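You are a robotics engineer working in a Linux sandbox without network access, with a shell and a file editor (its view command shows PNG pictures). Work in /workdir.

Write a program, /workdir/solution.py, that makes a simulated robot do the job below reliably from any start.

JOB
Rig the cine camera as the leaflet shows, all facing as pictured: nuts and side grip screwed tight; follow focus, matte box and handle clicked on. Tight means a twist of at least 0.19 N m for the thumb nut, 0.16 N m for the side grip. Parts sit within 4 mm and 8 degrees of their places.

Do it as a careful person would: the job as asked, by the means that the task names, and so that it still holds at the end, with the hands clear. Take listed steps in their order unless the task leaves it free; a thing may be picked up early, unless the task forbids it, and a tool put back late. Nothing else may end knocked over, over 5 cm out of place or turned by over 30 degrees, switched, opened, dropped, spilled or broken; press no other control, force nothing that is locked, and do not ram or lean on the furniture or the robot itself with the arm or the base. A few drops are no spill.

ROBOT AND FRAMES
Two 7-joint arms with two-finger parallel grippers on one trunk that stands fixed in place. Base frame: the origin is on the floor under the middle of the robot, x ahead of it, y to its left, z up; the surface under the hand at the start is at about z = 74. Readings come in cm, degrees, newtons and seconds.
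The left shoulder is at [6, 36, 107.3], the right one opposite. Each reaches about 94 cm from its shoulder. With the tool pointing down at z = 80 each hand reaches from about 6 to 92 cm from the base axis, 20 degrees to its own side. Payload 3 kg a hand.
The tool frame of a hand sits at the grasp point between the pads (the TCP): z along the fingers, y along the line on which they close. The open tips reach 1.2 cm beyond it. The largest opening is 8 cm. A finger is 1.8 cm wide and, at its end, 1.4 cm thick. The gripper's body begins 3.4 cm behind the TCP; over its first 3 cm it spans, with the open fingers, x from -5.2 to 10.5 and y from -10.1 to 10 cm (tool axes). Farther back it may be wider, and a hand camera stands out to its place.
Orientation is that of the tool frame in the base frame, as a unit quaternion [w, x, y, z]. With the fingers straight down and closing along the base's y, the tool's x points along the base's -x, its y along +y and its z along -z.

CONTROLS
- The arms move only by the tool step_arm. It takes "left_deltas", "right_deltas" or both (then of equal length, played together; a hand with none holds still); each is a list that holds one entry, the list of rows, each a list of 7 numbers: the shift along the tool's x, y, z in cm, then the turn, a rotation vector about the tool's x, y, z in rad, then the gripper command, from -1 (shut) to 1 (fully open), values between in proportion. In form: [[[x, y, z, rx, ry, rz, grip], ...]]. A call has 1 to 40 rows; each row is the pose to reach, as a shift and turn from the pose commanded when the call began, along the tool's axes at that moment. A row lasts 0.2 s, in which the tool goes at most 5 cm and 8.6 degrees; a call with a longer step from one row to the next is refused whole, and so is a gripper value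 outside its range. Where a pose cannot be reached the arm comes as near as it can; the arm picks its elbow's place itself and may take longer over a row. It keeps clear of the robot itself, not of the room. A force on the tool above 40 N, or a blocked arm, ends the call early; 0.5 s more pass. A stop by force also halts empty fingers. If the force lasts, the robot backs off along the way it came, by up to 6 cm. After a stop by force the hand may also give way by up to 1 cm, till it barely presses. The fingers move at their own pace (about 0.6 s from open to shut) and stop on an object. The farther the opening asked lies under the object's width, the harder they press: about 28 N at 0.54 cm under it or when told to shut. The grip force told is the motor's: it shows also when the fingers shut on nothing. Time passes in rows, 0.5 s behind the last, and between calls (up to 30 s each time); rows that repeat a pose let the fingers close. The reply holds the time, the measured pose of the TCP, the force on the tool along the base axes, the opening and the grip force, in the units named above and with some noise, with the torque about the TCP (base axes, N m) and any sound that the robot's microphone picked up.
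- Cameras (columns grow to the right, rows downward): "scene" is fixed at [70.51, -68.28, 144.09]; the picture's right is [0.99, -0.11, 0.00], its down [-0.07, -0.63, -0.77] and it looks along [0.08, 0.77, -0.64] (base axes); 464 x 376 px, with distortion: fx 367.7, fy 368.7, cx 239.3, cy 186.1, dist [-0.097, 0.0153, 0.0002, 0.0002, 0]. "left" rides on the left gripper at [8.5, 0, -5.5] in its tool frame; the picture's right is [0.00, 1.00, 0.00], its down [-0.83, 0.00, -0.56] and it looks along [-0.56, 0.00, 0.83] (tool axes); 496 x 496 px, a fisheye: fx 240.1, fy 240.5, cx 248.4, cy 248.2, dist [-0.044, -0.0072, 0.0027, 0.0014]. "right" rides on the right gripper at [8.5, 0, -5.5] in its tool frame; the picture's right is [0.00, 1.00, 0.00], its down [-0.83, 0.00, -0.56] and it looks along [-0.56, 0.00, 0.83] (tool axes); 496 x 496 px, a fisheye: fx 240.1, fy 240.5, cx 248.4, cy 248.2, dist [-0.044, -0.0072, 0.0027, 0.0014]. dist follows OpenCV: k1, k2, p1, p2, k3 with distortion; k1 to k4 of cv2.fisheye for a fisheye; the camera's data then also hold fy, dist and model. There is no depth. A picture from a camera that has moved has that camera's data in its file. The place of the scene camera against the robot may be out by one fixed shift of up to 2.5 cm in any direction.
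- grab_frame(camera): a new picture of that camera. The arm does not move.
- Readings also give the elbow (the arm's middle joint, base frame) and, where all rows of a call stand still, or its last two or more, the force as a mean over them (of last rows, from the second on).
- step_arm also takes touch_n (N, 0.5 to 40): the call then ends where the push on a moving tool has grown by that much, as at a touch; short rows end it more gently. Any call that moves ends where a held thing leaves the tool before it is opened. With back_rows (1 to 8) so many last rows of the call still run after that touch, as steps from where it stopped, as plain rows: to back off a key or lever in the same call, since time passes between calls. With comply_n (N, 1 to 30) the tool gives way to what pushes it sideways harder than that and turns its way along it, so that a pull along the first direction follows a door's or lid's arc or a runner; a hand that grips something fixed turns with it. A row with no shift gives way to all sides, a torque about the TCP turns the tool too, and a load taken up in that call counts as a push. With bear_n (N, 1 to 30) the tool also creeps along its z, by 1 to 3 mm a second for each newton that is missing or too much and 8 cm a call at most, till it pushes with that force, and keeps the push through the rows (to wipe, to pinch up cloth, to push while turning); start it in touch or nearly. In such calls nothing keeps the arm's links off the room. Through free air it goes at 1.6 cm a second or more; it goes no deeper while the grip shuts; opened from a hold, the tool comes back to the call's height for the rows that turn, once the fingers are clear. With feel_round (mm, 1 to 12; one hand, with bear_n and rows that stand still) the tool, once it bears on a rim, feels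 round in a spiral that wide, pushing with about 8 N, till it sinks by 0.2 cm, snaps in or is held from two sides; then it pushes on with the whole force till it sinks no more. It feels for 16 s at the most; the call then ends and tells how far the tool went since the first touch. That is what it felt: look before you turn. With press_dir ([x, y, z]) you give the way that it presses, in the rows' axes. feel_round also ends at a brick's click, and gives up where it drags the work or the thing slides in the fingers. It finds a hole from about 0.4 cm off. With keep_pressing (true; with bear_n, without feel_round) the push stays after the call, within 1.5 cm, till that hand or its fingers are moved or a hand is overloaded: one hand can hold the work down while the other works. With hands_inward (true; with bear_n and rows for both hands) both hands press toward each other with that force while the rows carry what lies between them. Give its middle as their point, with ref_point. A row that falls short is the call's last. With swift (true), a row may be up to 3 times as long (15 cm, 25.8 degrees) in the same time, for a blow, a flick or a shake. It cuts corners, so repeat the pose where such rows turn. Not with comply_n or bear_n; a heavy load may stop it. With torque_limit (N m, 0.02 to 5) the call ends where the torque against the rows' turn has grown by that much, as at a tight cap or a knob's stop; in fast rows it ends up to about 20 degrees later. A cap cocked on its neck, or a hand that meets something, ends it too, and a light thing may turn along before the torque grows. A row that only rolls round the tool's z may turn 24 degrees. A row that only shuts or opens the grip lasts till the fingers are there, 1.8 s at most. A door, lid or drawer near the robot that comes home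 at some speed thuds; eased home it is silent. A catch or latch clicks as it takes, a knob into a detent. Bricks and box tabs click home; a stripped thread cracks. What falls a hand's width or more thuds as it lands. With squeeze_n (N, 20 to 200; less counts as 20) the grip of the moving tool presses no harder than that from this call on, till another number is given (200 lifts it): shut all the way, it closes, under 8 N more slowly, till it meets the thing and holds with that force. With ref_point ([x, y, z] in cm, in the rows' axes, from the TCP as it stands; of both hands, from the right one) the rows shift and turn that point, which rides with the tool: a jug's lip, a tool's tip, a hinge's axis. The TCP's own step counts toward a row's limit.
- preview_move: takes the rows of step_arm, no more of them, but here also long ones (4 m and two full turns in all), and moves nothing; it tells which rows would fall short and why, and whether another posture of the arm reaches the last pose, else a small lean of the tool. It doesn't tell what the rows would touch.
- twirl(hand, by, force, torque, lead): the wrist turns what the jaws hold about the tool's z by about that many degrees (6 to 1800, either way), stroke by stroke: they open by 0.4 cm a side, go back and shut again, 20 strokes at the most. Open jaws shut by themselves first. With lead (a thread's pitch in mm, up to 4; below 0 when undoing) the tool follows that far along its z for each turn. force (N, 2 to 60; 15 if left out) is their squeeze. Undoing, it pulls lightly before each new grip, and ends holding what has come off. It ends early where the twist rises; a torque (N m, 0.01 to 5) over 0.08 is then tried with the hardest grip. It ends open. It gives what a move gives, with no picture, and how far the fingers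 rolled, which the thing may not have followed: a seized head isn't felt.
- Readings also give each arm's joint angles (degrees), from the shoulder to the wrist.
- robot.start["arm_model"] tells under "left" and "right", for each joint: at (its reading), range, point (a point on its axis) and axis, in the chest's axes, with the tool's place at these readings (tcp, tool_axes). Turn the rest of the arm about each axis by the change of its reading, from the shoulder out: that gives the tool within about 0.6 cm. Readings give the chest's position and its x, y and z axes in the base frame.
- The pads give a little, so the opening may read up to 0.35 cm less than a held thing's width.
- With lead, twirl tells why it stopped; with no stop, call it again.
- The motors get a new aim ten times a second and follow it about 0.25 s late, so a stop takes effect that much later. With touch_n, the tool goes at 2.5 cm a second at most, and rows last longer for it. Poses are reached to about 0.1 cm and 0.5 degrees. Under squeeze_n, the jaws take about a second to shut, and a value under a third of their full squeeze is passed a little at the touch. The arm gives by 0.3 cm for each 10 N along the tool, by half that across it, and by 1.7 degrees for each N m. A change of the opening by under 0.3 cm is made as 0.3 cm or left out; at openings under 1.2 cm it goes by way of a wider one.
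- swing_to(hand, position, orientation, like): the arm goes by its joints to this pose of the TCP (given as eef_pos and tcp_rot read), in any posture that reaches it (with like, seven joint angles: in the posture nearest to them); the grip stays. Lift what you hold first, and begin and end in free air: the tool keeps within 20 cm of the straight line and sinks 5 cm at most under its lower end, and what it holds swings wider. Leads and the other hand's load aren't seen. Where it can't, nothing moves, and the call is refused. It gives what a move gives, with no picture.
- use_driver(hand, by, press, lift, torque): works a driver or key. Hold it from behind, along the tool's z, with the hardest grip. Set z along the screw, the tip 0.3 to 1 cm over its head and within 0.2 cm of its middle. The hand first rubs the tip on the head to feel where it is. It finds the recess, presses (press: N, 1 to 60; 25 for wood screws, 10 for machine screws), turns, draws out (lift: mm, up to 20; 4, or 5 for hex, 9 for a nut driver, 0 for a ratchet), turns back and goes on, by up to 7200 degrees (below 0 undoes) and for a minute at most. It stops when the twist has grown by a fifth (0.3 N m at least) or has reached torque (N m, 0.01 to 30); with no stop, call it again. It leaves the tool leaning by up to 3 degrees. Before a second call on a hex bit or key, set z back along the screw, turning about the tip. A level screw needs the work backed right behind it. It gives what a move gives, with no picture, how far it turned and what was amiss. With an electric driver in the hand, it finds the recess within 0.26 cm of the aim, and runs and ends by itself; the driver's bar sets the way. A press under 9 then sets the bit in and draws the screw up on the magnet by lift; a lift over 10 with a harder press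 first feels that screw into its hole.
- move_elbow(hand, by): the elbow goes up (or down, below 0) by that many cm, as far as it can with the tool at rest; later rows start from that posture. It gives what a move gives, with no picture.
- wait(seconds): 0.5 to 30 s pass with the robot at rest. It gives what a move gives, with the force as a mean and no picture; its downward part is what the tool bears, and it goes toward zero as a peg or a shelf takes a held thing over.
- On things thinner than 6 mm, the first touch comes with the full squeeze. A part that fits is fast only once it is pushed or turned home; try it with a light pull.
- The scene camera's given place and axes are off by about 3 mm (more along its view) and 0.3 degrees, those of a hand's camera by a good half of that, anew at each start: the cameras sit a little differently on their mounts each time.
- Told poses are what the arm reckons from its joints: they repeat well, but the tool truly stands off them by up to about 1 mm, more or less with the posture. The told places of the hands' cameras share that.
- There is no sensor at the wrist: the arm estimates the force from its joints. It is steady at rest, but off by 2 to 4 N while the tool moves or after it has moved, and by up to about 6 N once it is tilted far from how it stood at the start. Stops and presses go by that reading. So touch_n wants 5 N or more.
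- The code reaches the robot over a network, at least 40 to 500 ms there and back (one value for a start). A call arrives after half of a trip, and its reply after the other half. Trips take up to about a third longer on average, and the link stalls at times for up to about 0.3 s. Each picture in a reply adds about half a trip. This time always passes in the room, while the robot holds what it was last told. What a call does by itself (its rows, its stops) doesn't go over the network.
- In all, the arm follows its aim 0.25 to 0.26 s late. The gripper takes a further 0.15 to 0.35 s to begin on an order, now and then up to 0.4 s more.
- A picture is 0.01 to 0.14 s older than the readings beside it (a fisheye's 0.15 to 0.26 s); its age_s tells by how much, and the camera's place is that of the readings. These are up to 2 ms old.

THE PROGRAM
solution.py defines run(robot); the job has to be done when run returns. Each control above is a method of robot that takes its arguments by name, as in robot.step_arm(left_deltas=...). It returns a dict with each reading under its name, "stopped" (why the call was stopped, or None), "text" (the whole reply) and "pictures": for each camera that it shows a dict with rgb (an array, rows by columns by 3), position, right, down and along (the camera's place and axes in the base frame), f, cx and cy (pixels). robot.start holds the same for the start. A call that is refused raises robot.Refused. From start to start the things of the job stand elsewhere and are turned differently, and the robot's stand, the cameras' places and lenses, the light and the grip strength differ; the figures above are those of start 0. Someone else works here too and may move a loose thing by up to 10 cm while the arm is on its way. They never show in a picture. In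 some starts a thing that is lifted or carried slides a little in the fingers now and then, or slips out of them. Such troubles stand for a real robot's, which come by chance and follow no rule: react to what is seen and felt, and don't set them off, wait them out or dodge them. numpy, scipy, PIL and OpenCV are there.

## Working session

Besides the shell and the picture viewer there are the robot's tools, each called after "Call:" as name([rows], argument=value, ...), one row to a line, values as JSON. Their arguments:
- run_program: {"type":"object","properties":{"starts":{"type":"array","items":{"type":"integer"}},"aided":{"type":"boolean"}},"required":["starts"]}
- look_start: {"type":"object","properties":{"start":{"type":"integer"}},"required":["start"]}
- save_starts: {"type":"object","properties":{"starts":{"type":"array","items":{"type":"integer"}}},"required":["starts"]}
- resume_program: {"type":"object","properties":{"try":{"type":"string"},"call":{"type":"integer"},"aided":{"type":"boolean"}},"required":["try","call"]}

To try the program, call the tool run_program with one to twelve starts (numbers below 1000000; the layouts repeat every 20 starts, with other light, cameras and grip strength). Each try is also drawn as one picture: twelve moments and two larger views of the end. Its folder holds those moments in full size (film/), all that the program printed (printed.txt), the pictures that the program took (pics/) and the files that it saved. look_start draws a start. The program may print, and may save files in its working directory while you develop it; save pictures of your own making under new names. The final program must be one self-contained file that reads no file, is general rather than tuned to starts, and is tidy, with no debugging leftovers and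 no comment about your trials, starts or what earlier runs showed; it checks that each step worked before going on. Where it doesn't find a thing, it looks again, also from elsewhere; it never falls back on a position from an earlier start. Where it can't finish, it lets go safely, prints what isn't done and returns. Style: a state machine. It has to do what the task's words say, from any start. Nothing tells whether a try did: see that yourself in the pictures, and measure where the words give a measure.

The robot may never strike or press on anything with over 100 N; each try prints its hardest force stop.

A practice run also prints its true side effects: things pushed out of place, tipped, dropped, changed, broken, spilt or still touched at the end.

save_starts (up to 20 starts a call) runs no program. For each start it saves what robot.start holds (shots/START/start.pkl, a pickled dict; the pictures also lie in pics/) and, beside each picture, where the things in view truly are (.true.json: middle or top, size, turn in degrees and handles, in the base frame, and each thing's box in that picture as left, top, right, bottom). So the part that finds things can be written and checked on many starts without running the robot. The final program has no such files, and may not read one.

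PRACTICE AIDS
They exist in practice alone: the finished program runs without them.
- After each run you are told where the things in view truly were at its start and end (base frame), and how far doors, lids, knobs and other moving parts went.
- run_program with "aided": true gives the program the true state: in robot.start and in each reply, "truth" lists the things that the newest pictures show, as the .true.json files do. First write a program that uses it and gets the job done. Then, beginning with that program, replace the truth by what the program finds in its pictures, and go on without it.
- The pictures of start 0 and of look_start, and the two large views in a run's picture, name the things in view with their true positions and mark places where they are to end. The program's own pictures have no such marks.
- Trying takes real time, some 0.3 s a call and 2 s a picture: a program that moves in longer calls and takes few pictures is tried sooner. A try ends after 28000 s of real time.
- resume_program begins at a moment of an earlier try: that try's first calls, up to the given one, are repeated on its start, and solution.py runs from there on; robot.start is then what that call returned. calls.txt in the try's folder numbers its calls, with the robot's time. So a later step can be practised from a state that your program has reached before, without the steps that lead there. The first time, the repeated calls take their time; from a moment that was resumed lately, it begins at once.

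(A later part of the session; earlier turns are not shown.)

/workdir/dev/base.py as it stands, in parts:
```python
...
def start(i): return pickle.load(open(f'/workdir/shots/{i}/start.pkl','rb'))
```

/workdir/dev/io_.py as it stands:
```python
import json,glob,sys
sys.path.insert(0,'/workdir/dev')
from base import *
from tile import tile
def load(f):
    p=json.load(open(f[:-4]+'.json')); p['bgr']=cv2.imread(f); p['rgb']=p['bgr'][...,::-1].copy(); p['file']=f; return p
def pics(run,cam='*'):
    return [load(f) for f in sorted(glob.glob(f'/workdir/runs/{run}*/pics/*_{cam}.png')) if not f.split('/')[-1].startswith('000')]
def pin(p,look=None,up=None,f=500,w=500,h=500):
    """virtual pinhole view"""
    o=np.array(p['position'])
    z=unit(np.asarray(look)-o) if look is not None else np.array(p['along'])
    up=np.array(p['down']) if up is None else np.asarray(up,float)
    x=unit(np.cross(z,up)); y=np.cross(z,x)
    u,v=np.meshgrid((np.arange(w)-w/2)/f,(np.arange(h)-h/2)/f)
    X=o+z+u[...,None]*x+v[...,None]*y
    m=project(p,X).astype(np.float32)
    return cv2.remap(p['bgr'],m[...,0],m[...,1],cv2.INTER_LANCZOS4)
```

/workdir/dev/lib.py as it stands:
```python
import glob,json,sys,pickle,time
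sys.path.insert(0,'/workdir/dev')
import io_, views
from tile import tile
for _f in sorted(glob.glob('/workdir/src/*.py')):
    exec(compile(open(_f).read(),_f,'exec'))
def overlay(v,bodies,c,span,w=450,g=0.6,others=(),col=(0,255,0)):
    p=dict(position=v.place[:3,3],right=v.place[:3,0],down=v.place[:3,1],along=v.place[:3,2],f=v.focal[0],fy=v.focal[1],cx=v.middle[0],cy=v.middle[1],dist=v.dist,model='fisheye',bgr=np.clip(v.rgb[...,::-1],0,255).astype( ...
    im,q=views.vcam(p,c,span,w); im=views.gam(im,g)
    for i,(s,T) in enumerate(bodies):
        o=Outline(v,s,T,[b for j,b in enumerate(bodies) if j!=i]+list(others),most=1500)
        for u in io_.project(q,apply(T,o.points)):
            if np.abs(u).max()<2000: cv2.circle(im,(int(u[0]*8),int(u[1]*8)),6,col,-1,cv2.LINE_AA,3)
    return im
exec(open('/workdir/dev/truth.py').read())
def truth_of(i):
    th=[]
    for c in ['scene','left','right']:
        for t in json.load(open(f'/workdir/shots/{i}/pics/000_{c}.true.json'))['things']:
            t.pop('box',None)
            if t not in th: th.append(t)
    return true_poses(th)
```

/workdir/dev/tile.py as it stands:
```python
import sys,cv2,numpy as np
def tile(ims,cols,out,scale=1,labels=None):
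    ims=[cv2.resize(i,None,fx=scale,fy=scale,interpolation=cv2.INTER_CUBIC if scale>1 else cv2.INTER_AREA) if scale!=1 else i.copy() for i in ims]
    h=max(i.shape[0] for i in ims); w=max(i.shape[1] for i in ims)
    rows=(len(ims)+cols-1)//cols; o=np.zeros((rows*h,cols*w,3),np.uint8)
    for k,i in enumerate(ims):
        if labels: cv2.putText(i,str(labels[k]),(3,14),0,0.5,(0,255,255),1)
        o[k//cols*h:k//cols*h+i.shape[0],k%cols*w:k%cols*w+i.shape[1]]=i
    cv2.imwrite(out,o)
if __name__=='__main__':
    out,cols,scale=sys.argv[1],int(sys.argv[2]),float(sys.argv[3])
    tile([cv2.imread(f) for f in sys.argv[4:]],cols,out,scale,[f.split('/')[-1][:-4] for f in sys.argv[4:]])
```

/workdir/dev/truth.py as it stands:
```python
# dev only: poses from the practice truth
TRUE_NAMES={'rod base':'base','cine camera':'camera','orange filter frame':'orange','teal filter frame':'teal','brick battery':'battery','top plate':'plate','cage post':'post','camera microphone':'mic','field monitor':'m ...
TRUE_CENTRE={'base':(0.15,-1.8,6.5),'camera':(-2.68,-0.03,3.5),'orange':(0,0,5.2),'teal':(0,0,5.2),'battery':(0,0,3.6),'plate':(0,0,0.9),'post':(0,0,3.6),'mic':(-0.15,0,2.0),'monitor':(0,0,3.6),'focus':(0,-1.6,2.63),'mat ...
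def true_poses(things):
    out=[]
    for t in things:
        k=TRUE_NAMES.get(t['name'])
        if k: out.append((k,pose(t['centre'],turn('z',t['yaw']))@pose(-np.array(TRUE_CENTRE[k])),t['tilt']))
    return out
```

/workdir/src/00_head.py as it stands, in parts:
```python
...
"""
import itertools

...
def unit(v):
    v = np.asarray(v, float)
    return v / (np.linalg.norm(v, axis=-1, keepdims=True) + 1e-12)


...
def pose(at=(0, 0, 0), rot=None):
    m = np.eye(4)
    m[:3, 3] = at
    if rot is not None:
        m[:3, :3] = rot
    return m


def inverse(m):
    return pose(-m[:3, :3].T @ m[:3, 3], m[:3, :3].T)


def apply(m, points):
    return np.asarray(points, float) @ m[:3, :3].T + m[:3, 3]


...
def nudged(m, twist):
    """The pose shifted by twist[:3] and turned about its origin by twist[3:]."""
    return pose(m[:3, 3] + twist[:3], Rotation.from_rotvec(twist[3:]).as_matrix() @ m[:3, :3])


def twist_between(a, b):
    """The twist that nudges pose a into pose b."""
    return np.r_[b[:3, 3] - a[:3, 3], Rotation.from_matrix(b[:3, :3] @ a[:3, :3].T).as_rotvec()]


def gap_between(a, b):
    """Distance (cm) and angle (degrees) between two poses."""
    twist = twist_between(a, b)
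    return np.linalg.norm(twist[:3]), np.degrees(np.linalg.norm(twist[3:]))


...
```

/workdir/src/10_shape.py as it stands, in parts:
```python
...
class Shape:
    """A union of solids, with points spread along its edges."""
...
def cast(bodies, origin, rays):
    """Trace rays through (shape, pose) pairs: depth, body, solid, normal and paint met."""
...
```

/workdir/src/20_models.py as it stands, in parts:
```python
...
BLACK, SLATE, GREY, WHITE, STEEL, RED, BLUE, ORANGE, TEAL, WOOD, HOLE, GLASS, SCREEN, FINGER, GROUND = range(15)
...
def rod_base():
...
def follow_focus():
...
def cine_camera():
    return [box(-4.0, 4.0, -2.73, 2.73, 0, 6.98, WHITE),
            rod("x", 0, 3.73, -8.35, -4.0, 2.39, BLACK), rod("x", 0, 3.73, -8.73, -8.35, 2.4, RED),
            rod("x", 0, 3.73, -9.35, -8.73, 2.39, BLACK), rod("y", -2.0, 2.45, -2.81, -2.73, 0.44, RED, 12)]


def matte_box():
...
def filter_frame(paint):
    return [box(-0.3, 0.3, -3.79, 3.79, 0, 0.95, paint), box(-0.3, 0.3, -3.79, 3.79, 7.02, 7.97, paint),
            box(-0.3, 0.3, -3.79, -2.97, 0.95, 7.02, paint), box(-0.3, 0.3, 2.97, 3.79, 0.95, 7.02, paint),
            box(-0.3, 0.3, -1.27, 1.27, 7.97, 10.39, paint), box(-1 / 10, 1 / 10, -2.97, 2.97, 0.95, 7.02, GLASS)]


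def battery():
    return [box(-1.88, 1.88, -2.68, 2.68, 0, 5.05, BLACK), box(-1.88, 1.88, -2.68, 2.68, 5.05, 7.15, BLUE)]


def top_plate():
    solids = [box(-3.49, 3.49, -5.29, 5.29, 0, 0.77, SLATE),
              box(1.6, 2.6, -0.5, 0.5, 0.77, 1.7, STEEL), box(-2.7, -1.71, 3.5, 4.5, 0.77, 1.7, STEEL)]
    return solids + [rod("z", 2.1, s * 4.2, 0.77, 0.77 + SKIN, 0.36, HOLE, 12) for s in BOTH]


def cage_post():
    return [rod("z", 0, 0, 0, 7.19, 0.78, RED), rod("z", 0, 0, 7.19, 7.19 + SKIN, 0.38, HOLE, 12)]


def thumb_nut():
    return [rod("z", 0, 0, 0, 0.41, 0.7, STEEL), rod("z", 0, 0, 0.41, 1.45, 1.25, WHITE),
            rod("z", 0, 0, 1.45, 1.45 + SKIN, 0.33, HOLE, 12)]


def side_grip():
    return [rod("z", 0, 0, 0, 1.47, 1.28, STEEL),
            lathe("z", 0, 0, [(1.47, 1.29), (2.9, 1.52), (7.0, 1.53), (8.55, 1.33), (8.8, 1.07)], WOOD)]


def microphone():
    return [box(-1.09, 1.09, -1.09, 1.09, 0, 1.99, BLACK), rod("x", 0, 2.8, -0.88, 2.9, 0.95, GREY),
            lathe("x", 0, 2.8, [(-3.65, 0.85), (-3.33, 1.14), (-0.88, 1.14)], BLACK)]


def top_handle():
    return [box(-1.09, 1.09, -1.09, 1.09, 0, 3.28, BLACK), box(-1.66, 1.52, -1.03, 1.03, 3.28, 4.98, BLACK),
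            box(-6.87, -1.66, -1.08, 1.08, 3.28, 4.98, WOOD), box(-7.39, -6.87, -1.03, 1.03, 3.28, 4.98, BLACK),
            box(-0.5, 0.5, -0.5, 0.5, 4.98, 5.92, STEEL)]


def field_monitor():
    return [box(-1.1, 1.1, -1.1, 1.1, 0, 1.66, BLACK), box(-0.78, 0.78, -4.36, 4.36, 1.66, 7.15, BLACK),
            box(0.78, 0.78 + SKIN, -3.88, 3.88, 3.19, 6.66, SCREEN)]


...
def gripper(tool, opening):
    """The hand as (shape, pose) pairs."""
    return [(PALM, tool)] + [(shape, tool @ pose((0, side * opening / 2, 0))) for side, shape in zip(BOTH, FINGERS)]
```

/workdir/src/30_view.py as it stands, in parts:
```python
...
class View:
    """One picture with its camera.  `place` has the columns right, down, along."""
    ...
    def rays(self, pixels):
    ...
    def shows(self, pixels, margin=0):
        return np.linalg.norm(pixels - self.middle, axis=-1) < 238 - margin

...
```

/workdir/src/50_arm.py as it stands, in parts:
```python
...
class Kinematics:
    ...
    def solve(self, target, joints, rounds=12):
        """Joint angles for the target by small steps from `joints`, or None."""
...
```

View /workdir/v/a.png

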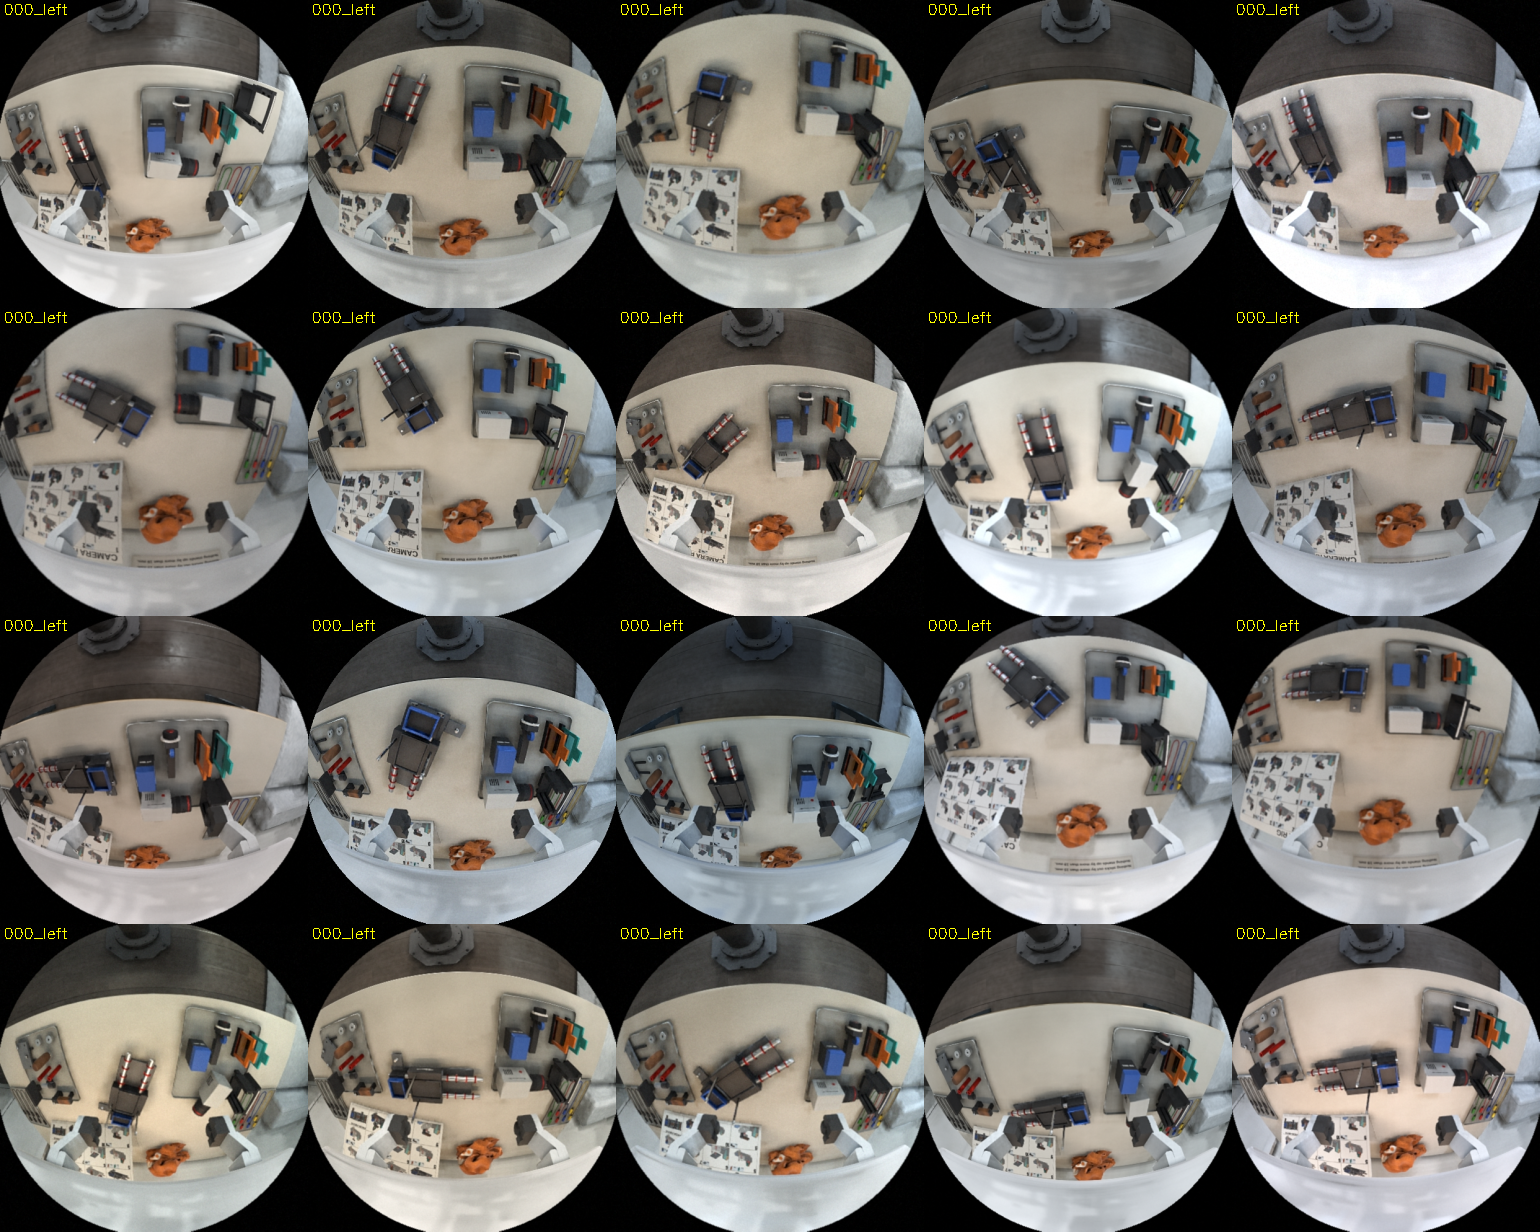

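```bash
cd /workdir; cat dev/fit1.py | head -50; cat > dev/col1.py <<'E'
from lib import *
SH=dict(base=rod_base(),focus=follow_focus(),camera=cine_camera(),matte=matte_box(),orange=filter_frame(ORANGE),teal=filter_frame(TEAL),battery=battery(),plate=top_plate(),post=cage_post(),nut=thumb_nut(),grip=side_grip(),mic=microphone(),handle=top_handle(),monitor=field_monitor())
SH={k:Shape(v) for k,v in SH.items()}
names='BLACK SLATE GREY WHITE STEEL RED BLUE ORANGE TEAL WOOD HOLE GLASS SCREEN FINGER GROUND'.split()
uv=np.stack(np.meshgrid(np.arange(496.),np.arange(496.)),-1).reshape(-1,2)
out=[]
for i in range(20):
    S=io_.start(i); tr=truth_of(i)
    B=[(SH[k],T) for k,T,t in tr if t<3]
    base=[T for k,T,t in tr if k=='base'][0]
    for side in ('left','right'):
        v=View(S['pictures'][side]); w,x,y,z=S[side+'_tcp_rot']; tool=pose(S[side+'_eef_pos'],Rotation.from_quat([x,y,z,w]).as_matrix())
        r=v.rays(uv); d,b,p,n,pa=cast(B+gripper(tool,8),v.place[:3,3],r)
        X=v.place[:3,3]+r*((74-v.place[2,3])/np.minimum(r[:,2],-1e-3))[:,None]
        tab=(pa<0)&(np.abs(X[:,1]-base[1,3])<13)&(np.abs(X[:,0]-base[0,3])<12)&v.shows(uv,20)
        rgb=v.rgb.reshape(-1,3); ref=np.median(rgb[tab],0)
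        lab=(pa+20*b).reshape(496,496).astype(np.float32); k=np.ones((3,3),np.uint8)
        pure=(cv2.erode(lab,k)==cv2.dilate(lab,k)).ravel()&v.shows(uv,20)
        m=pure&(pa>=0)
        out.append((i,side,ref,rgb[m],pa[m],n[m],b[m]>=len(B),np.array([kk for kk,T,t in tr if t<3]+['hand']*3)[b[m]],rgb[tab]))
        print(i,side,ref,flush=True)
pickle.dump(out,open('dev/col1.pkl','wb'))
E
python3 dev/col1.py | paste - - 
```

```text
from mfit import *
P=io_.pics('004'); V=[View(p) for p in P]; hand=[int('left' in p['file']) for p in P]
def ob(pm,c,yaw,off=(0,0,0),sd=(.15,.15,.003,.001,.001,.01)):
    T=pose(c,turn('z',yaw))@pose(off); return dict(pm=pm,T=T,sd=sd)
post=PM('cage_post'); nut=PM('thumb_nut'); s2=(.04,.04,.003,.001,.001,.0001); sx=(.04,.04,.003,.001,.001,.01)
objs=[ob(PM('rod_base'),(55.6,-4.5,74),82,(0,1.75,0)),ob(PM('cine_camera'),(65.5,21.3,74.4),-90,(2.7,0,0)),
 ob(PM('filter_frame',(ORANGE,)),(50,29.5,74.4),-90,sd=sx),ob(PM('filter_frame',(TEAL,)),(50,34,74.4),-90,sd=sx),ob(PM('battery'),(54,17.2,74.4),-90,sd=sx),
 ob(PM('top_plate'),(50.5,-46.3,75.2),-73,sd=(.1,.1,.1,.05,.05,.01)),ob(post,(56.5,-27,74.4),0,sd=s2),ob(post,(56.5,-32,74.4),0,sd=s2),
 ob(PM('microphone'),(62,-33.6,74.4),-90),ob(PM('field_monitor'),(64.5,-43,74.4),-90,sd=sx),ob(PM('follow_focus'),(50.9,23,74.4),-90,(0,1.65,0)),
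 ob(PM('matte_box'),(63,33.2,74.4),83,sd=sx),ob(nut,(46.5,-27,74.4),0,sd=s2),ob(nut,(46.5,-32.5,74.4),0,sd=s2),ob(PM('side_grip'),(51.5,-29.5,74.4),0,sd=s2),ob(PM('top_handle'),(67.5,-29,74.4),-90,(2.9,0,0))]
objs[8]["T"]=objs[8]["T"]@pose((.2,0,0))
try:
    st=pickle.load(open('/workdir/dev/fit1.pkl','rb')); mount=st['mount']
    for v,dv in zip(V,st['dv']): v.p0=v.place.copy(); v.dv=dv
except Exception: mount=bundle(objs,V,hand,[4,3,2],free=[])
mount=bundle(objs,V,hand,[3,3,2,2,1.5,1.5,1.2],mount=mount)
print(np.round(mount,4)); print('view sd',np.round(np.std([v.dv for v in V],0),4))
done=set()
for o in objs:
    if id(o['pm']) not in done: report(o['pm']); done.add(id(o['pm']))
    print('   ',np.round(o['T'][:3,3],2),round(heading(o['T']),1))
pickle.dump(dict(mount=mount,dv=[v.dv for v in V],places=[v.place for v in V],objs=[(o['pm'].name,o['pm'].shape.solids and o['pm'].text(),o['pm'].args,o['T']) for o in objs]),open('/workdir/dev/fit1.pkl','wb'))
0 left [180. 167. 149.]	0 right [178. 166. 149.]
1 left [160. 151. 133.]	1 right [214. 197. 175.]
2 left [169. 159. 139.]	2 right [188. 177. 154.]
3 left [155. 147. 132.]	3 right [163. 142. 121.]
4 left [188. 179. 172.]	4 right [225. 221. 212.]
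5 left [157. 149. 137.]	5 right [184. 169. 151.]
6 left [163. 156. 141.]	6 right [200. 192. 171.]
7 left [175. 162. 144.]	7 right [159. 153. 143.]
8 left [219. 212. 198.]	8 right [206. 192. 175.]
9 left [160. 153. 144.]	9 right [176. 178. 167.]
10 left [151. 139. 126.]	10 right [173. 164. 149.]
11 left [168. 162. 149.]	11 right [208. 192. 171.]
12 left [142. 145. 138.]	12 right [144. 142. 130.]
13 left [176. 173. 165.]	13 right [145. 146. 143.]
14 left [164. 152. 139.]	14 right [208. 186. 164.]
15 left [211. 193. 162.]	15 right [163. 150. 125.]
16 left [187. 171. 147.]	16 right [183. 172. 151.]
17 left [171. 161. 144.]	17 right [192. 176. 153.]
18 left [178. 170. 157.]	18 right [203. 192. 172.]
19 left [219. 199. 183.]	19 right [244. 224. 205.]
```

```bash
cd /workdir; cat > dev/col2.py <<'E'
import pickle,numpy as np
names='BLACK SLATE GREY WHITE STEEL RED BLUE ORANGE TEAL WOOD HOLE GLASS SCREEN FINGER GROUND'.split()
O=pickle.load(open('dev/col1.pkl','rb'))
def feat(rgb,ref):
    c=np.log(rgb/ref+0.08); l=c.mean(1); return np.c_[l,c[:,0]-c[:,1],c[:,2]-c[:,1]]
F=np.vstack([feat(o[3],o[2]) for o in O]); P=np.concatenate([o[4] for o in O]); N=np.vstack([o[5] for o in O]); K=np.concatenate([o[7] for o in O])
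def pr(t,f):
    if len(f)>30: q=np.percentile(f,[5,25,50,75,95],0).T; print('%-22s%7d'%(t,len(f)),' | '.join(' '.join('%5.2f'%x for x in r) for r in q))
for p in range(14):
    for k in np.unique(K[P==p]):
        m=(P==p)&(K==k); pr(names[p]+' '+k+' up',F[m&(N[:,2]>0.6)]); pr(names[p]+' '+k+' sd',F[m&(N[:,2]<=0.6)])
pr('table',np.vstack([feat(o[8],o[2]) for o in O]))
E
python3 dev/col2.py
```

```text
BLACK base up           78890 -1.19 -0.92 -0.82 -0.72 -0.58 | -0.05 -0.02  0.01  0.03  0.06 | -0.02  0.01  0.04  0.07  0.11
BLACK base sd           25346 -1.69 -1.32 -1.08 -0.90 -0.59 | -0.11 -0.06 -0.03 -0.00  0.04 | -0.00  0.04  0.07  0.10  0.18
BLACK battery sd         8705 -1.52 -1.33 -1.21 -1.00 -0.48 | -0.16 -0.08 -0.05 -0.02  0.01 | -0.01  0.04  0.08  0.12  0.32
BLACK camera up          5669 -1.30 -1.16 -1.06 -0.95 -0.78 | -0.09 -0.05 -0.01  0.02  0.25 | -0.01  0.03  0.07  0.10  0.14
BLACK camera sd          3879 -1.47 -1.33 -1.21 -1.10 -0.87 | -0.12 -0.08 -0.06 -0.02  0.15 |  0.02  0.07  0.11  0.13  0.17
BLACK focus up          10482 -1.35 -1.07 -0.93 -0.84 -0.59 | -0.09 -0.05 -0.03 -0.00  0.04 |  0.00  0.04  0.07  0.09  0.14
BLACK focus sd           4283 -1.62 -1.43 -1.29 -1.12 -0.84 | -0.12 -0.07 -0.04 -0.02  0.01 | -0.01  0.04  0.07  0.10  0.16
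BLACK hand up           24810 -1.05 -0.85 -0.73 -0.61 -0.11 | -0.07 -0.03  0.00  0.03  0.05 | -0.02  0.01  0.03  0.06  0.11
BLACK hand sd           75490 -1.26 -1.02 -0.88 -0.73  0.09 | -0.10 -0.07 -0.05 -0.02  0.01 |  0.00  0.05  0.08  0.10  0.13
BLACK handle up          1812 -1.14 -0.91 -0.76 -0.63 -0.13 | -0.04  0.00  0.03  0.05  0.17 | -0.09 -0.01  0.02  0.05  0.09
BLACK handle sd          6005 -1.61 -1.43 -1.27 -1.08 -0.79 | -0.10 -0.07 -0.04 -0.00  0.08 | -0.03  0.04  0.07  0.10  0.14
BLACK matte up          13242 -1.51 -1.32 -1.20 -1.04 -0.81 | -0.08 -0.05 -0.03 -0.01  0.02 |  0.01  0.05  0.07  0.09  0.12
BLACK matte sd          24230 -1.88 -1.48 -1.32 -1.19 -1.02 | -0.12 -0.08 -0.05 -0.03  0.01 |  0.00  0.06  0.08  0.11  0.15
BLACK mic up             3051 -1.35 -1.11 -0.94 -0.71 -0.44 | -0.07 -0.03 -0.01  0.01  0.04 |  0.01  0.04  0.06  0.08  0.13
BLACK mic sd             3099 -1.66 -1.42 -1.24 -1.04 -0.63 | -0.11 -0.06 -0.04 -0.01  0.06 |  0.01  0.05  0.09  0.12  0.16
BLACK monitor up         7546 -1.06 -0.96 -0.90 -0.83 -0.58 | -0.04 -0.01  0.01  0.03  0.05 | -0.02  0.01  0.03  0.05  0.08
BLACK monitor sd        12814 -1.38 -1.26 -1.17 -0.89 -0.65 | -0.09 -0.06 -0.04 -0.02  0.01 |  0.01  0.06  0.08  0.10  0.14
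SLATE base up           39645 -1.19 -0.93 -0.72 -0.56 -0.40 | -0.08 -0.05 -0.02  0.01  0.05 |  0.00  0.04  0.06  0.09  0.13
SLATE base sd            1598 -1.17 -0.91 -0.76 -0.59 -0.42 | -0.09 -0.06 -0.04 -0.01  0.03 | -0.01  0.04  0.07  0.09  0.13
SLATE plate up          31837 -0.57 -0.47 -0.44 -0.37 -0.32 | -0.08 -0.06 -0.05 -0.04 -0.02 |  0.05  0.07  0.08  0.09  0.11
SLATE plate sd            318 -1.04 -0.87 -0.73 -0.57 -0.46 | -0.11 -0.09 -0.08 -0.06 -0.03 |  0.04  0.09  0.10  0.12  0.14
GREY mic up              2933 -0.64 -0.31 -0.22 -0.14 -0.04 | -0.09 -0.05 -0.03 -0.01  0.00 |  0.03  0.05  0.07  0.09  0.13
GREY mic sd              1672 -0.76 -0.48 -0.35 -0.24 -0.08 | -0.13 -0.10 -0.07 -0.06 -0.03 |  0.07  0.10  0.11  0.14  0.18
WHITE camera up         25754  0.11  0.16  0.19  0.22  0.26 | -0.04 -0.03 -0.02 -0.01  0.00 |  0.02  0.04  0.04  0.05  0.07
WHITE camera sd         26384 -0.63 -0.36 -0.20 -0.06  0.12 | -0.11 -0.09 -0.07 -0.03  0.01 | -0.01  0.04  0.08  0.10  0.12
WHITE focus up            400 -0.51 -0.11  0.10  0.23  0.37 | -0.07 -0.05 -0.04 -0.03 -0.01 |  0.03  0.05  0.06  0.07  0.09
WHITE focus sd            283 -0.69 -0.20  0.03  0.19  0.34 | -0.07 -0.06 -0.04 -0.03 -0.01 |  0.02  0.04  0.06  0.07  0.09
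WHITE nut up             5497 -0.42 -0.05  0.09  0.20  0.38 | -0.09 -0.07 -0.04 -0.02  0.02 |  0.00  0.04  0.07  0.09  0.11
WHITE nut sd              839 -0.69 -0.53 -0.42 -0.19  0.20 | -0.09 -0.07 -0.05 -0.03  0.01 |  0.01  0.04  0.06  0.08  0.10
STEEL base up           11051 -0.61 -0.22 -0.04  0.13  0.32 | -0.08 -0.04 -0.01  0.03  0.21 | -0.00  0.04  0.06  0.09  0.12
STEEL base sd            4204 -1.15 -0.58 -0.28 -0.08  0.22 | -0.09 -0.05 -0.02  0.01  0.11 | -0.01  0.03  0.06  0.09  0.13
STEEL grip sd             534 -0.65 -0.55 -0.50 -0.43 -0.32 | -0.09 -0.06 -0.05 -0.03 -0.01 |  0.02  0.04  0.06  0.08  0.10
STEEL handle up           330 -0.57 -0.03  0.11  0.25  0.36 | -0.06 -0.03 -0.01  0.02  0.05 | -0.03  0.00  0.03  0.05  0.07
STEEL handle sd           329 -1.32 -0.98 -0.54 -0.12  0.30 | -0.06 -0.03 -0.01  0.01  0.07 | -0.03  0.02  0.04  0.07  0.10
STEEL plate up            590 -0.63 -0.28 -0.12  0.02  0.30 | -0.08 -0.06 -0.04 -0.01  0.02 |  0.02  0.04  0.06  0.09  0.11
STEEL plate sd            141 -1.38 -1.01 -0.75 -0.51  0.09 | -0.11 -0.06 -0.04 -0.03  0.00 |  0.03  0.05  0.07  0.09  0.11
RED base up                93 -1.38 -0.89 -0.45 -0.19  0.07 |  0.14  0.24  0.39  0.71  1.10 | -0.15 -0.05  0.00  0.03  0.07
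RED focus sd               42 -1.22 -1.14 -1.11 -0.77 -0.45 |  0.14  0.38  0.53  0.65  0.83 |  0.01  0.03  0.06  0.09  0.12
RED post up               646 -1.67 -0.97 -0.72 -0.48 -0.27 |  0.23  0.72  1.03  1.18  1.52 | -0.26 -0.13 -0.08 -0.03  0.01
RED post sd              8948 -1.60 -1.40 -1.20 -0.97 -0.55 |  0.23  0.67  0.99  1.19  1.35 | -0.24 -0.14 -0.07 -0.01  0.04
BLUE base up             1632 -1.11 -0.75 -0.58 -0.44 -0.16 | -0.45 -0.33 -0.25 -0.16 -0.03 |  0.16  0.39  0.48  0.55  0.65
BLUE base sd             6463 -1.69 -1.31 -0.93 -0.68 -0.33 | -0.64 -0.45 -0.32 -0.22 -0.09 |  0.28  0.45  0.55  0.65  0.78
BLUE battery up         17836 -0.50 -0.44 -0.40 -0.35 -0.29 | -0.45 -0.40 -0.36 -0.32 -0.25 |  0.47  0.55  0.57  0.59  0.61
BLUE battery sd          3975 -0.89 -0.70 -0.58 -0.50 -0.37 | -0.53 -0.44 -0.38 -0.31 -0.18 |  0.36  0.51  0.58  0.63  0.68
BLUE focus up             666 -0.78 -0.59 -0.50 -0.41 -0.22 | -0.45 -0.38 -0.34 -0.26 -0.11 |  0.23  0.46  0.53  0.58  0.63
BLUE focus sd             483 -1.33 -1.11 -0.81 -0.56 -0.34 | -0.47 -0.38 -0.34 -0.27 -0.15 |  0.32  0.46  0.53  0.57  0.65
ORANGE orange up         1765 -0.97 -0.69 -0.45 -0.32 -0.19 |  0.26  0.46  0.53  0.58  0.66 | -0.92 -0.68 -0.54 -0.40 -0.20
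ORANGE orange sd         8528 -1.60 -0.98 -0.87 -0.75 -0.44 |  0.07  0.49  0.57  0.61  0.65 | -0.88 -0.72 -0.59 -0.38  0.00
TEAL teal up             1161 -1.00 -0.69 -0.37 -0.20 -0.01 | -1.12 -0.94 -0.83 -0.69 -0.39 | -0.02  0.01  0.03  0.05  0.06
TEAL teal sd             6415 -1.17 -0.95 -0.86 -0.76 -0.36 | -1.09 -0.94 -0.85 -0.74 -0.29 | -0.04 -0.01  0.01  0.03  0.06
WOOD grip up             5431 -0.91 -0.76 -0.68 -0.60 -0.41 |  0.09  0.19  0.21  0.23  0.27 | -0.17 -0.13 -0.10 -0.08 -0.01
WOOD grip sd            10508 -1.07 -0.94 -0.84 -0.70 -0.50 |  0.07  0.16  0.22  0.26  0.29 | -0.23 -0.18 -0.13 -0.07  0.01
WOOD handle up           5944 -0.72 -0.60 -0.52 -0.44 -0.15 |  0.09  0.23  0.26  0.29  0.33 | -0.24 -0.20 -0.17 -0.13 -0.05
WOOD handle sd           3493 -1.12 -0.95 -0.84 -0.71 -0.52 |  0.17  0.23  0.26  0.28  0.32 | -0.27 -0.22 -0.19 -0.15 -0.08
HOLE nut up                73 -1.27 -0.64 -0.27 -0.00  0.17 | -0.09 -0.08 -0.05 -0.02  0.03 | -0.04  0.05  0.07  0.10  0.12
HOLE plate up              62 -1.70 -1.23 -0.85 -0.62 -0.41 | -0.09 -0.06 -0.05 -0.02  0.03 | -0.01  0.06  0.08  0.10  0.12
HOLE post up              140 -2.04 -1.82 -1.19 -0.83 -0.47 |  0.86  1.15  1.30  1.54  1.82 | -0.38 -0.19 -0.12 -0.05  0.00
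GLASS orange sd          9985 -2.15 -1.42 -1.03 -0.87 -0.70 |  0.10  0.22  0.28  0.35  0.63 | -0.49 -0.31 -0.23 -0.14 -0.03
GLASS teal sd            5058 -1.54 -0.92 -0.73 -0.52 -0.35 | -0.70 -0.62 -0.46 -0.33 -0.00 | -0.05  0.08  0.10  0.11  0.14
FINGER hand sd         785051 -0.22  0.00  0.12  0.23  0.35 | -0.11 -0.09 -0.07 -0.06 -0.03 |  0.05  0.09  0.10  0.12  0.15
table                  251455 -0.42 -0.04  0.08  0.11  0.17 | -0.03 -0.01  0.00  0.01  0.03 | -0.03 -0.01  0.00  0.01  0.04
```

```bash
cd /workdir; cat > src/30_view.py <<'E'
# ---------------------------------------------------------------- pictures

# Each paint against the bare table, in log units: lightness of top and side faces,
# the spread of lightness, red minus green, blue minus green.
TONES = np.array([[-0.95, -1.25, 0.30, -0.03, 0.07], [-0.58, -0.76, 0.22, -0.04, 0.07],
                  [-0.22, -0.35, 0.18, -0.05, 0.09], [0.15, -0.20, 0.22, -0.05, 0.06],
                  [-0.02, -0.30, 0.35, -0.03, 0.06], [-0.72, -1.15, 0.35, 1.00, -0.07],
                  [-0.45, -0.75, 0.30, -0.36, 0.55], [-0.45, -0.85, 0.30, 0.55, -0.57],
                  [-0.37, -0.85, 0.30, -0.85, 0.02], [-0.60, -0.84, 0.20, 0.24, -0.15],
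                  [-0.90, -0.90, 0.80, 0.00, 0.05], [-0.85, -0.85, 0.50, 0.00, 0.00],
                  [-0.70, -0.70, 0.60, 0.00, 0.00], [0.10, 0.10, 0.25, -0.06, 0.10]])


def mismatch(tones, paint, upward=0.5):
    """How unlike a paint the given tones are, in standard deviations squared."""
    top, side, spread, red, blue = np.moveaxis(TONES[np.minimum(paint, FINGER)], -1, 0)
    hue = np.stack([red, blue], -1)
    vivid = np.linalg.norm(hue, axis=-1)
    off = tones[..., 1:] - hue
    paler = (off * unit(hue)).sum(-1)
    error = ((tones[..., 0] - side - upward * (top - side)) / spread) ** 2 \
        + (paler / (0.03 + 0.25 * vivid)) ** 2 + ((off ** 2).sum(-1) - paler ** 2) / (0.05 + 0.08 * vivid) ** 2
    return np.where(np.isin(paint, (HOLE, GLASS, SCREEN, GROUND)), 1.0, error)


class View:
    """One picture with its camera.  `place` has the columns right, down, along."""

    def __init__(self, picture):
        self.place = pose(picture["position"], Rotation.from_matrix(
            np.array([picture["right"], picture["down"], picture["along"]], float).T).as_matrix())
        self.focal = np.array([picture["f"], picture.get("fy", picture["f"])])
        self.middle = np.array([picture["cx"], picture["cy"]])
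        self.dist = np.asarray(picture["dist"], float)
        self.rgb = np.asarray(picture["rgb"], np.float32)
        self.white = np.full(3, 170, np.float32)
        self.bodies = []

    def moved(self, by):
        """The same picture, with its camera and all that it hides carried by a pose."""
        view = copy.copy(self)
        view.place = by @ self.place
        view.bodies = [(shape, by @ place) for shape, place in self.bodies]
        return view

    def bend(self, angle):
        a2, k = angle * angle, self.dist
        return 1 + a2 * (k[0] + a2 * (k[1] + a2 * (k[2] + a2 * k[3])))

    def project(self, points):
        c = (points - self.place[:3, 3]) @ self.place[:3, :3]
        off = np.hypot(c[..., 0], c[..., 1]) + 1e-9
        angle = np.arctan2(off, c[..., 2])
        return c[..., :2] * (angle * self.bend(np.minimum(angle, 1.3)) / off)[..., None] * self.focal + self.middle

    def rays(self, pixels):
        flat = (pixels - self.middle) / self.focal
        off = np.hypot(flat[..., 0], flat[..., 1]) + 1e-9
        angle = off
        for _ in range(6):
            angle = off / self.bend(np.minimum(angle, 1.3))
        c = np.concatenate([flat * (np.sin(angle) / off)[..., None], np.cos(angle)[..., None]], -1)
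        return c @ self.place[:3, :3].T

    def shows(self, pixels, margin=0):
        return np.linalg.norm(pixels - self.middle, axis=-1) < 238 - margin

    def sample(self, image, pixels):
        grid = pixels.reshape(-1, pixels.shape[-2], 2).astype(np.float32)
        out = cv2.remap(image, grid[..., 0], grid[..., 1], cv2.INTER_LINEAR, borderMode=cv2.BORDER_REPLICATE)
        return out.reshape(pixels.shape[:-1] + image.shape[2:])

    def tones(self, rgb):
        logs = np.log(rgb / self.white + 0.08)
        return np.stack([logs.mean(-1), logs[..., 0] - logs[..., 1], logs[..., 2] - logs[..., 1]], -1)


class Outline:
    """The edge points of a body that a view shows, and the paint on either side of each."""

    def __init__(self, view, shape, place, others, most=400):
        eye = view.place[:3, 3]
        sight = shape.points - apply(inverse(place), eye)
        facing = np.einsum("nkj,nj->nk", shape.faces, sight) < 0
        rim = facing[:, 0] != facing[:, 1]
        across = np.linalg.norm(np.cross(unit(sight), shape.tangents), axis=1)
        index = np.flatnonzero((rim | (shape.sharp & facing[:, 0])) & (across > 0.2))
        index = index[view.shows(view.project(apply(place, shape.points[index])), 4)]
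        if len(index) > 3 * most:
            index = index[np.linspace(0, len(index) - 1, 3 * most).astype(int)]
        points = apply(place, shape.points[index])
        pixels = view.project(points)
        along = unit(view.project(points + 0.01 * shape.tangents[index] @ place[:3, :3].T) - pixels)
        normals = along[:, ::-1] * [1, -1]
        rays = view.rays(np.concatenate([pixels, pixels - 1.3 * normals, pixels + 1.3 * normals]))
        depth, body, part, normal, paint = (
            a.reshape(3, len(index), *a.shape[1:]) for a in cast([(shape, place)] + others, eye, rays))
        own = (body == 0) & (part == shape.owner[index])
        distance = np.linalg.norm(points - eye, axis=1)
        depth = np.minimum(depth, 1e3)
        bent = (normal[1] * normal[2]).sum(1) < 0.8
        stepped = (np.abs(depth[1] - depth[2]) > 0.6) & ((body[1] != body[2]) | (part[1] != part[2]))
        keep = (depth[0] > distance - 0.06) & (own[1] | own[2]) & ((paint[1] != paint[2]) | bent | stepped) \
            & ~((body[1:] > 0) & (depth[1:] < distance - 0.3)).any(0)
        keep = np.flatnonzero(keep)
        if len(keep) > most:
            keep = keep[np.linspace(0, len(keep) - 1, most).astype(int)]
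        self.index, self.points = index[keep], shape.points[index[keep]]
        self.pixels, self.normals = pixels[keep], normals[keep]
        self.paints = np.where(paint[1:, keep] < 0, GROUND, paint[1:, keep]).T


E
cat > src/35_fit.py <<'E'
# ---------------------------------------------------------------- fitting a model to pictures

class Edges:
    """How much each outline point looks like its edge, at offsets along its normal in the picture."""
    STEP = 0.5

    def __init__(self, shape, place, views, others, reach):
        self.offsets = np.arange(-reach, reach + 0.01, self.STEP)
        wider = np.arange(-reach - 2.5, reach + 2.51, self.STEP)
        rows = [np.zeros((0, len(self.offsets)))] * 2 + [np.zeros((0, 6)), np.zeros(0, bool)]
        for view in views:
            outline = Outline(view, shape, place, others + view.bodies)
            if len(outline.index) < 5:
                continue
            along = outline.normals[:, None, ::-1] * [-1, 1]
            pixels = outline.pixels[:, None] + wider[:, None] * outline.normals[:, None]
            profile = sum(view.sample(view.rgb, pixels + k * along) for k in (-1.5, -0.5, 0.5, 1.5)) / 4
            root = np.sqrt(profile / view.white + 0.03)
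            rise = root[:, 7:-3] + root[:, 6:-4] - root[:, 4:-6] - root[:, 3:-7]
            tones = view.tones(profile)
            unlike = mismatch(tones[:, :-8, :], outline.paints[:, :1])[:, 1:-1] \
                + mismatch(tones[:, 8:], outline.paints[:, 1:])[:, 1:-1]
            points = apply(place, outline.points)
            slope = np.stack([((view.project(points + 1e-3 * axis) - outline.pixels) * outline.normals).sum(1)
                              for axis in np.eye(3)], 1) * 1e3
            found = [np.linalg.norm(rise, axis=2), 1 / (1 + (unlike / 14) ** 2),
                     np.c_[slope, np.cross(points - place[:3, 3], slope)], outline.paints[:, 0] != outline.paints[:, 1]]
            rows = [np.concatenate(pair) for pair in zip(rows, found)]
        self.strength, self.likeness, self.jacobian, self.contrast = rows
        s = self.strength
        crest = np.zeros_like(s, bool)
        crest[:, 1:-1] = (s[:, 1:-1] >= s[:, :-2]) & (s[:, 1:-1] > s[:, 2:])
        self.peaks = crest * np.clip((s - 0.03) / 0.13, 0, 1) * (0.2 + 0.8 * self.likeness)
        before, after = np.roll(s, 1, 1), np.roll(s, -1, 1)
        self.exact = self.offsets + self.STEP * np.clip(
            0.5 * (before - after) / np.minimum(before - 2 * s + after, -1e-9), -1, 1)

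    def __len__(self):
        return len(self.strength)

    def comb(self, spread, tries=1500):
        """The twist that brings most points onto edges, by a shrinking random search."""
        random = np.random.default_rng(0)
        some = np.linspace(0, len(self) - 1, min(len(self), 400)).astype(int)
        best = np.zeros((1, 6))
        for blur, share in ((2.2, 1.0), (1.6, 0.4), (1.1, 0.18), (0.8, 0.07)):
            near = np.exp(-0.5 * ((self.offsets[:, None] - self.offsets) / blur) ** 2)
            gain = (self.peaks[some, :, None] * near).max(1)
            gain[:, [0, -1]] = 0
            twists = best[np.arange(tries) % len(best)] + share * random.normal(size=(tries, 6)) @ spread.T
            twists[:len(best)] = best
            at = np.round((self.jacobian[some] @ twists.T - self.offsets[0]) / self.STEP).astype(int)
            score = np.take_along_axis(gain, np.clip(at, 0, len(self.offsets) - 1), 1).mean(0)
            score -= 0.002 * (np.linalg.solve(spread, twists.T) ** 2).sum(0)
            best = twists[np.argsort(-score)[:12]]
        return best[0]

    def nearest(self, twist, blur):
        """For each point the offset of the edge that it would follow, and how far that is trusted."""
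        miss = self.exact - (self.jacobian @ twist)[:, None]
        weight = self.peaks / (1 + (miss / blur) ** 2) ** 2
        rows, pick = np.arange(len(self)), weight.argmax(1)
        return self.exact[rows, pick], weight[rows, pick]


class Fit:
    """A shape's pose, fitted to the edges in some views.

    `spread` holds the standard deviations of the first guess along and about the axes of the
    views' frame (cm, degrees).  `score` is the share of the outline that lies on fitting edges.
    """

    def __init__(self, shape, guess, views, spread, others=()):
        spread = np.r_[spread[:3], np.radians(spread[3:])]
        centre = pose(shape.centre)
        centred = copy.copy(shape)
        self.place, self.score, self.count, self.error = guess, 0.0, 0, spread
        for stage, reach in enumerate((None, 5, 3)):
            edges = Edges(shape, self.place, views, list(others), reach or 12)
            if len(edges) < 15:
                return
            twist = np.zeros(6) if reach else edges.comb(np.diag(spread))
            sofar = twist_between(guess, self.place)
            for blur in (1.5, 1.2, 1.0, 0.8):
                offset, weight = edges.nearest(twist, blur)
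                trust = edges.jacobian.T * weight * 0.5
                information = trust @ edges.jacobian + np.diag(spread ** -2)
                twist = np.linalg.solve(information, trust @ offset - sofar / spread ** 2)
            self.place = nudged(self.place, twist)
        weight = edges.nearest(twist, 1.5)[1]
        self.count = len(edges)
        self.score = np.average(weight, weights=0.3 + edges.contrast)
        self.error = np.sqrt(np.diag(np.linalg.inv(information)))


E
sed -i '/centre = pose(shape.centre)/d; /centred = copy.copy(shape)/d' src/35_fit.py
sed -i 's/^import itertools/import copy\nimport itertools/' src/00_head.py
cat >> dev/lib.py <<'E'
SH=dict(base=rod_base(),focus=follow_focus(),camera=cine_camera(),matte=matte_box(),orange=filter_frame(ORANGE),teal=filter_frame(TEAL),battery=battery(),plate=top_plate(),post=cage_post(),nut=thumb_nut(),grip=side_grip(),mic=microphone(),handle=top_handle(),monitor=field_monitor())
SH={k:Shape(v) for k,v in SH.items()}
E
cat > dev/tfit.py <<'E'
from lib import *
P=io_.pics('004'); st=pickle.load(open('dev/fit1.pkl','rb'))
V=[View(p) for p in P]
for v,p,T in zip(V,P,st['places']):
    v.place=T; v.white=np.array([164,152,139] if 'left' in p['file'] else [208,186,164],np.float32)
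keys='base camera orange teal battery plate post post mic monitor focus matte nut nut grip handle'.split()
B=[(SH[k],o[3]) for k,o in zip(keys,st['objs'])]
rng=np.random.default_rng(1)
for i,k in enumerate(keys):
    s,T=B[i]; ks=views.best(P,apply(T,s.centre),2,maxd=35); res=[]; t0=time.time()
    for n in range(6):
        sp=np.array([.5,.5,.02,.3,.3,6 if k!='base' else 3]); tw=np.clip(rng.normal(size=6),-1.5,1.5)*np.r_[sp[:3],np.radians(sp[3:])]
        if k in('post','nut','grip'): sp[5]=0.01; tw[5]=0
        f=Fit(s,nudged(T,tw),[V[j] for j in ks],sp,[b for j,b in enumerate(B) if j!=i]); res.append('%.2f/%.1f/%.2f'%(*gap_between(T,f.place),f.score))
    print('%-8s'%k,f.count,' '.join(res),np.round(f.error[:3],3),'%.2fs'%((time.time()-t0)/6))
E
python3 dev/tfit.py
```

```text
base     800 0.02/0.2/0.62 0.01/0.1/0.61 0.02/0.1/0.61 0.02/0.2/0.62 0.02/0.1/0.62 0.01/0.1/0.62 [0.013 0.012 0.013] 0.09s
camera   646 0.09/0.3/0.59 0.09/0.2/0.59 0.10/0.3/0.59 0.10/0.4/0.59 0.09/0.3/0.59 0.08/0.2/0.58 [0.019 0.014 0.017] 0.06s
orange   743 0.60/6.5/0.34 0.02/0.3/0.50 0.03/0.3/0.51 0.02/0.4/0.51 0.04/0.2/0.51 0.03/0.1/0.49 [0.019 0.012 0.016] 0.07s
teal     755 0.04/0.2/0.49 0.04/0.3/0.49 0.39/2.3/0.33 0.04/0.3/0.49 0.03/0.3/0.49 0.04/0.2/0.49 [0.019 0.013 0.013] 0.07s
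battery  477 0.03/0.2/0.54 0.07/0.3/0.54 0.05/0.3/0.55 0.04/0.5/0.52 0.02/0.2/0.54 0.03/0.4/0.54 [0.035 0.015 0.015] 0.05s
plate    616 0.02/0.1/0.75 0.02/0.1/0.75 0.42/0.4/0.29 0.01/0.1/0.74 0.02/0.1/0.75 0.02/0.2/0.75 [0.006 0.008 0.01 ] 0.06s
post     150 0.02/0.1/0.77 0.04/0.3/0.75 0.36/0.2/0.32 0.02/0.1/0.76 0.04/0.4/0.76 0.02/0.1/0.77 [0.022 0.022 0.014] 0.02s
post     212 0.03/0.4/0.61 0.06/0.4/0.63 0.33/0.3/0.12 0.06/0.4/0.64 0.04/0.3/0.64 0.04/0.2/0.64 [0.023 0.016 0.011] 0.03s
mic      273 0.03/0.3/0.59 0.02/0.4/0.62 0.02/0.3/0.62 0.26/5.4/0.27 0.03/0.5/0.62 0.74/6.5/0.16 [0.023 0.043 0.019] 0.03s
monitor  502 0.04/0.0/0.71 0.05/0.4/0.70 0.05/0.7/0.55 0.04/0.3/0.68 0.06/0.3/0.70 0.05/0.4/0.70 [0.028 0.013 0.015] 0.05s
focus    726 0.03/0.2/0.57 0.02/0.2/0.57 0.04/0.4/0.57 0.03/0.4/0.57 0.02/0.3/0.57 0.43/5.2/0.15 [0.028 0.021 0.016] 0.06s
matte    800 0.06/0.2/0.64 0.07/0.2/0.65 0.07/0.2/0.65 0.04/0.2/0.63 0.05/0.1/0.64 0.05/0.2/0.64 [0.018 0.021 0.011] 0.09s
nut      97 0.03/0.2/0.67 0.83/0.4/0.18 0.04/0.2/0.67 0.03/0.3/0.68 0.91/0.6/0.13 0.04/0.1/0.68 [0.027 0.016 0.018] 0.02s
nut      172 0.02/0.2/0.77 0.02/0.1/0.77 0.04/0.4/0.76 0.01/0.4/0.77 0.02/0.1/0.76 0.02/0.6/0.77 [0.016 0.013 0.012] 0.02s
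grip     288 0.02/0.1/0.64 0.01/0.3/0.63 0.02/0.2/0.63 0.30/0.1/0.30 0.48/0.2/0.11 0.02/0.3/0.63 [0.02  0.015 0.01 ] 0.04s
handle   505 0.03/0.1/0.67 0.03/0.2/0.67 0.34/0.4/0.37 0.02/0.4/0.67 0.02/0.3/0.68 0.01/0.2/0.68 [0.018 0.013 0.011] 0.05s
```

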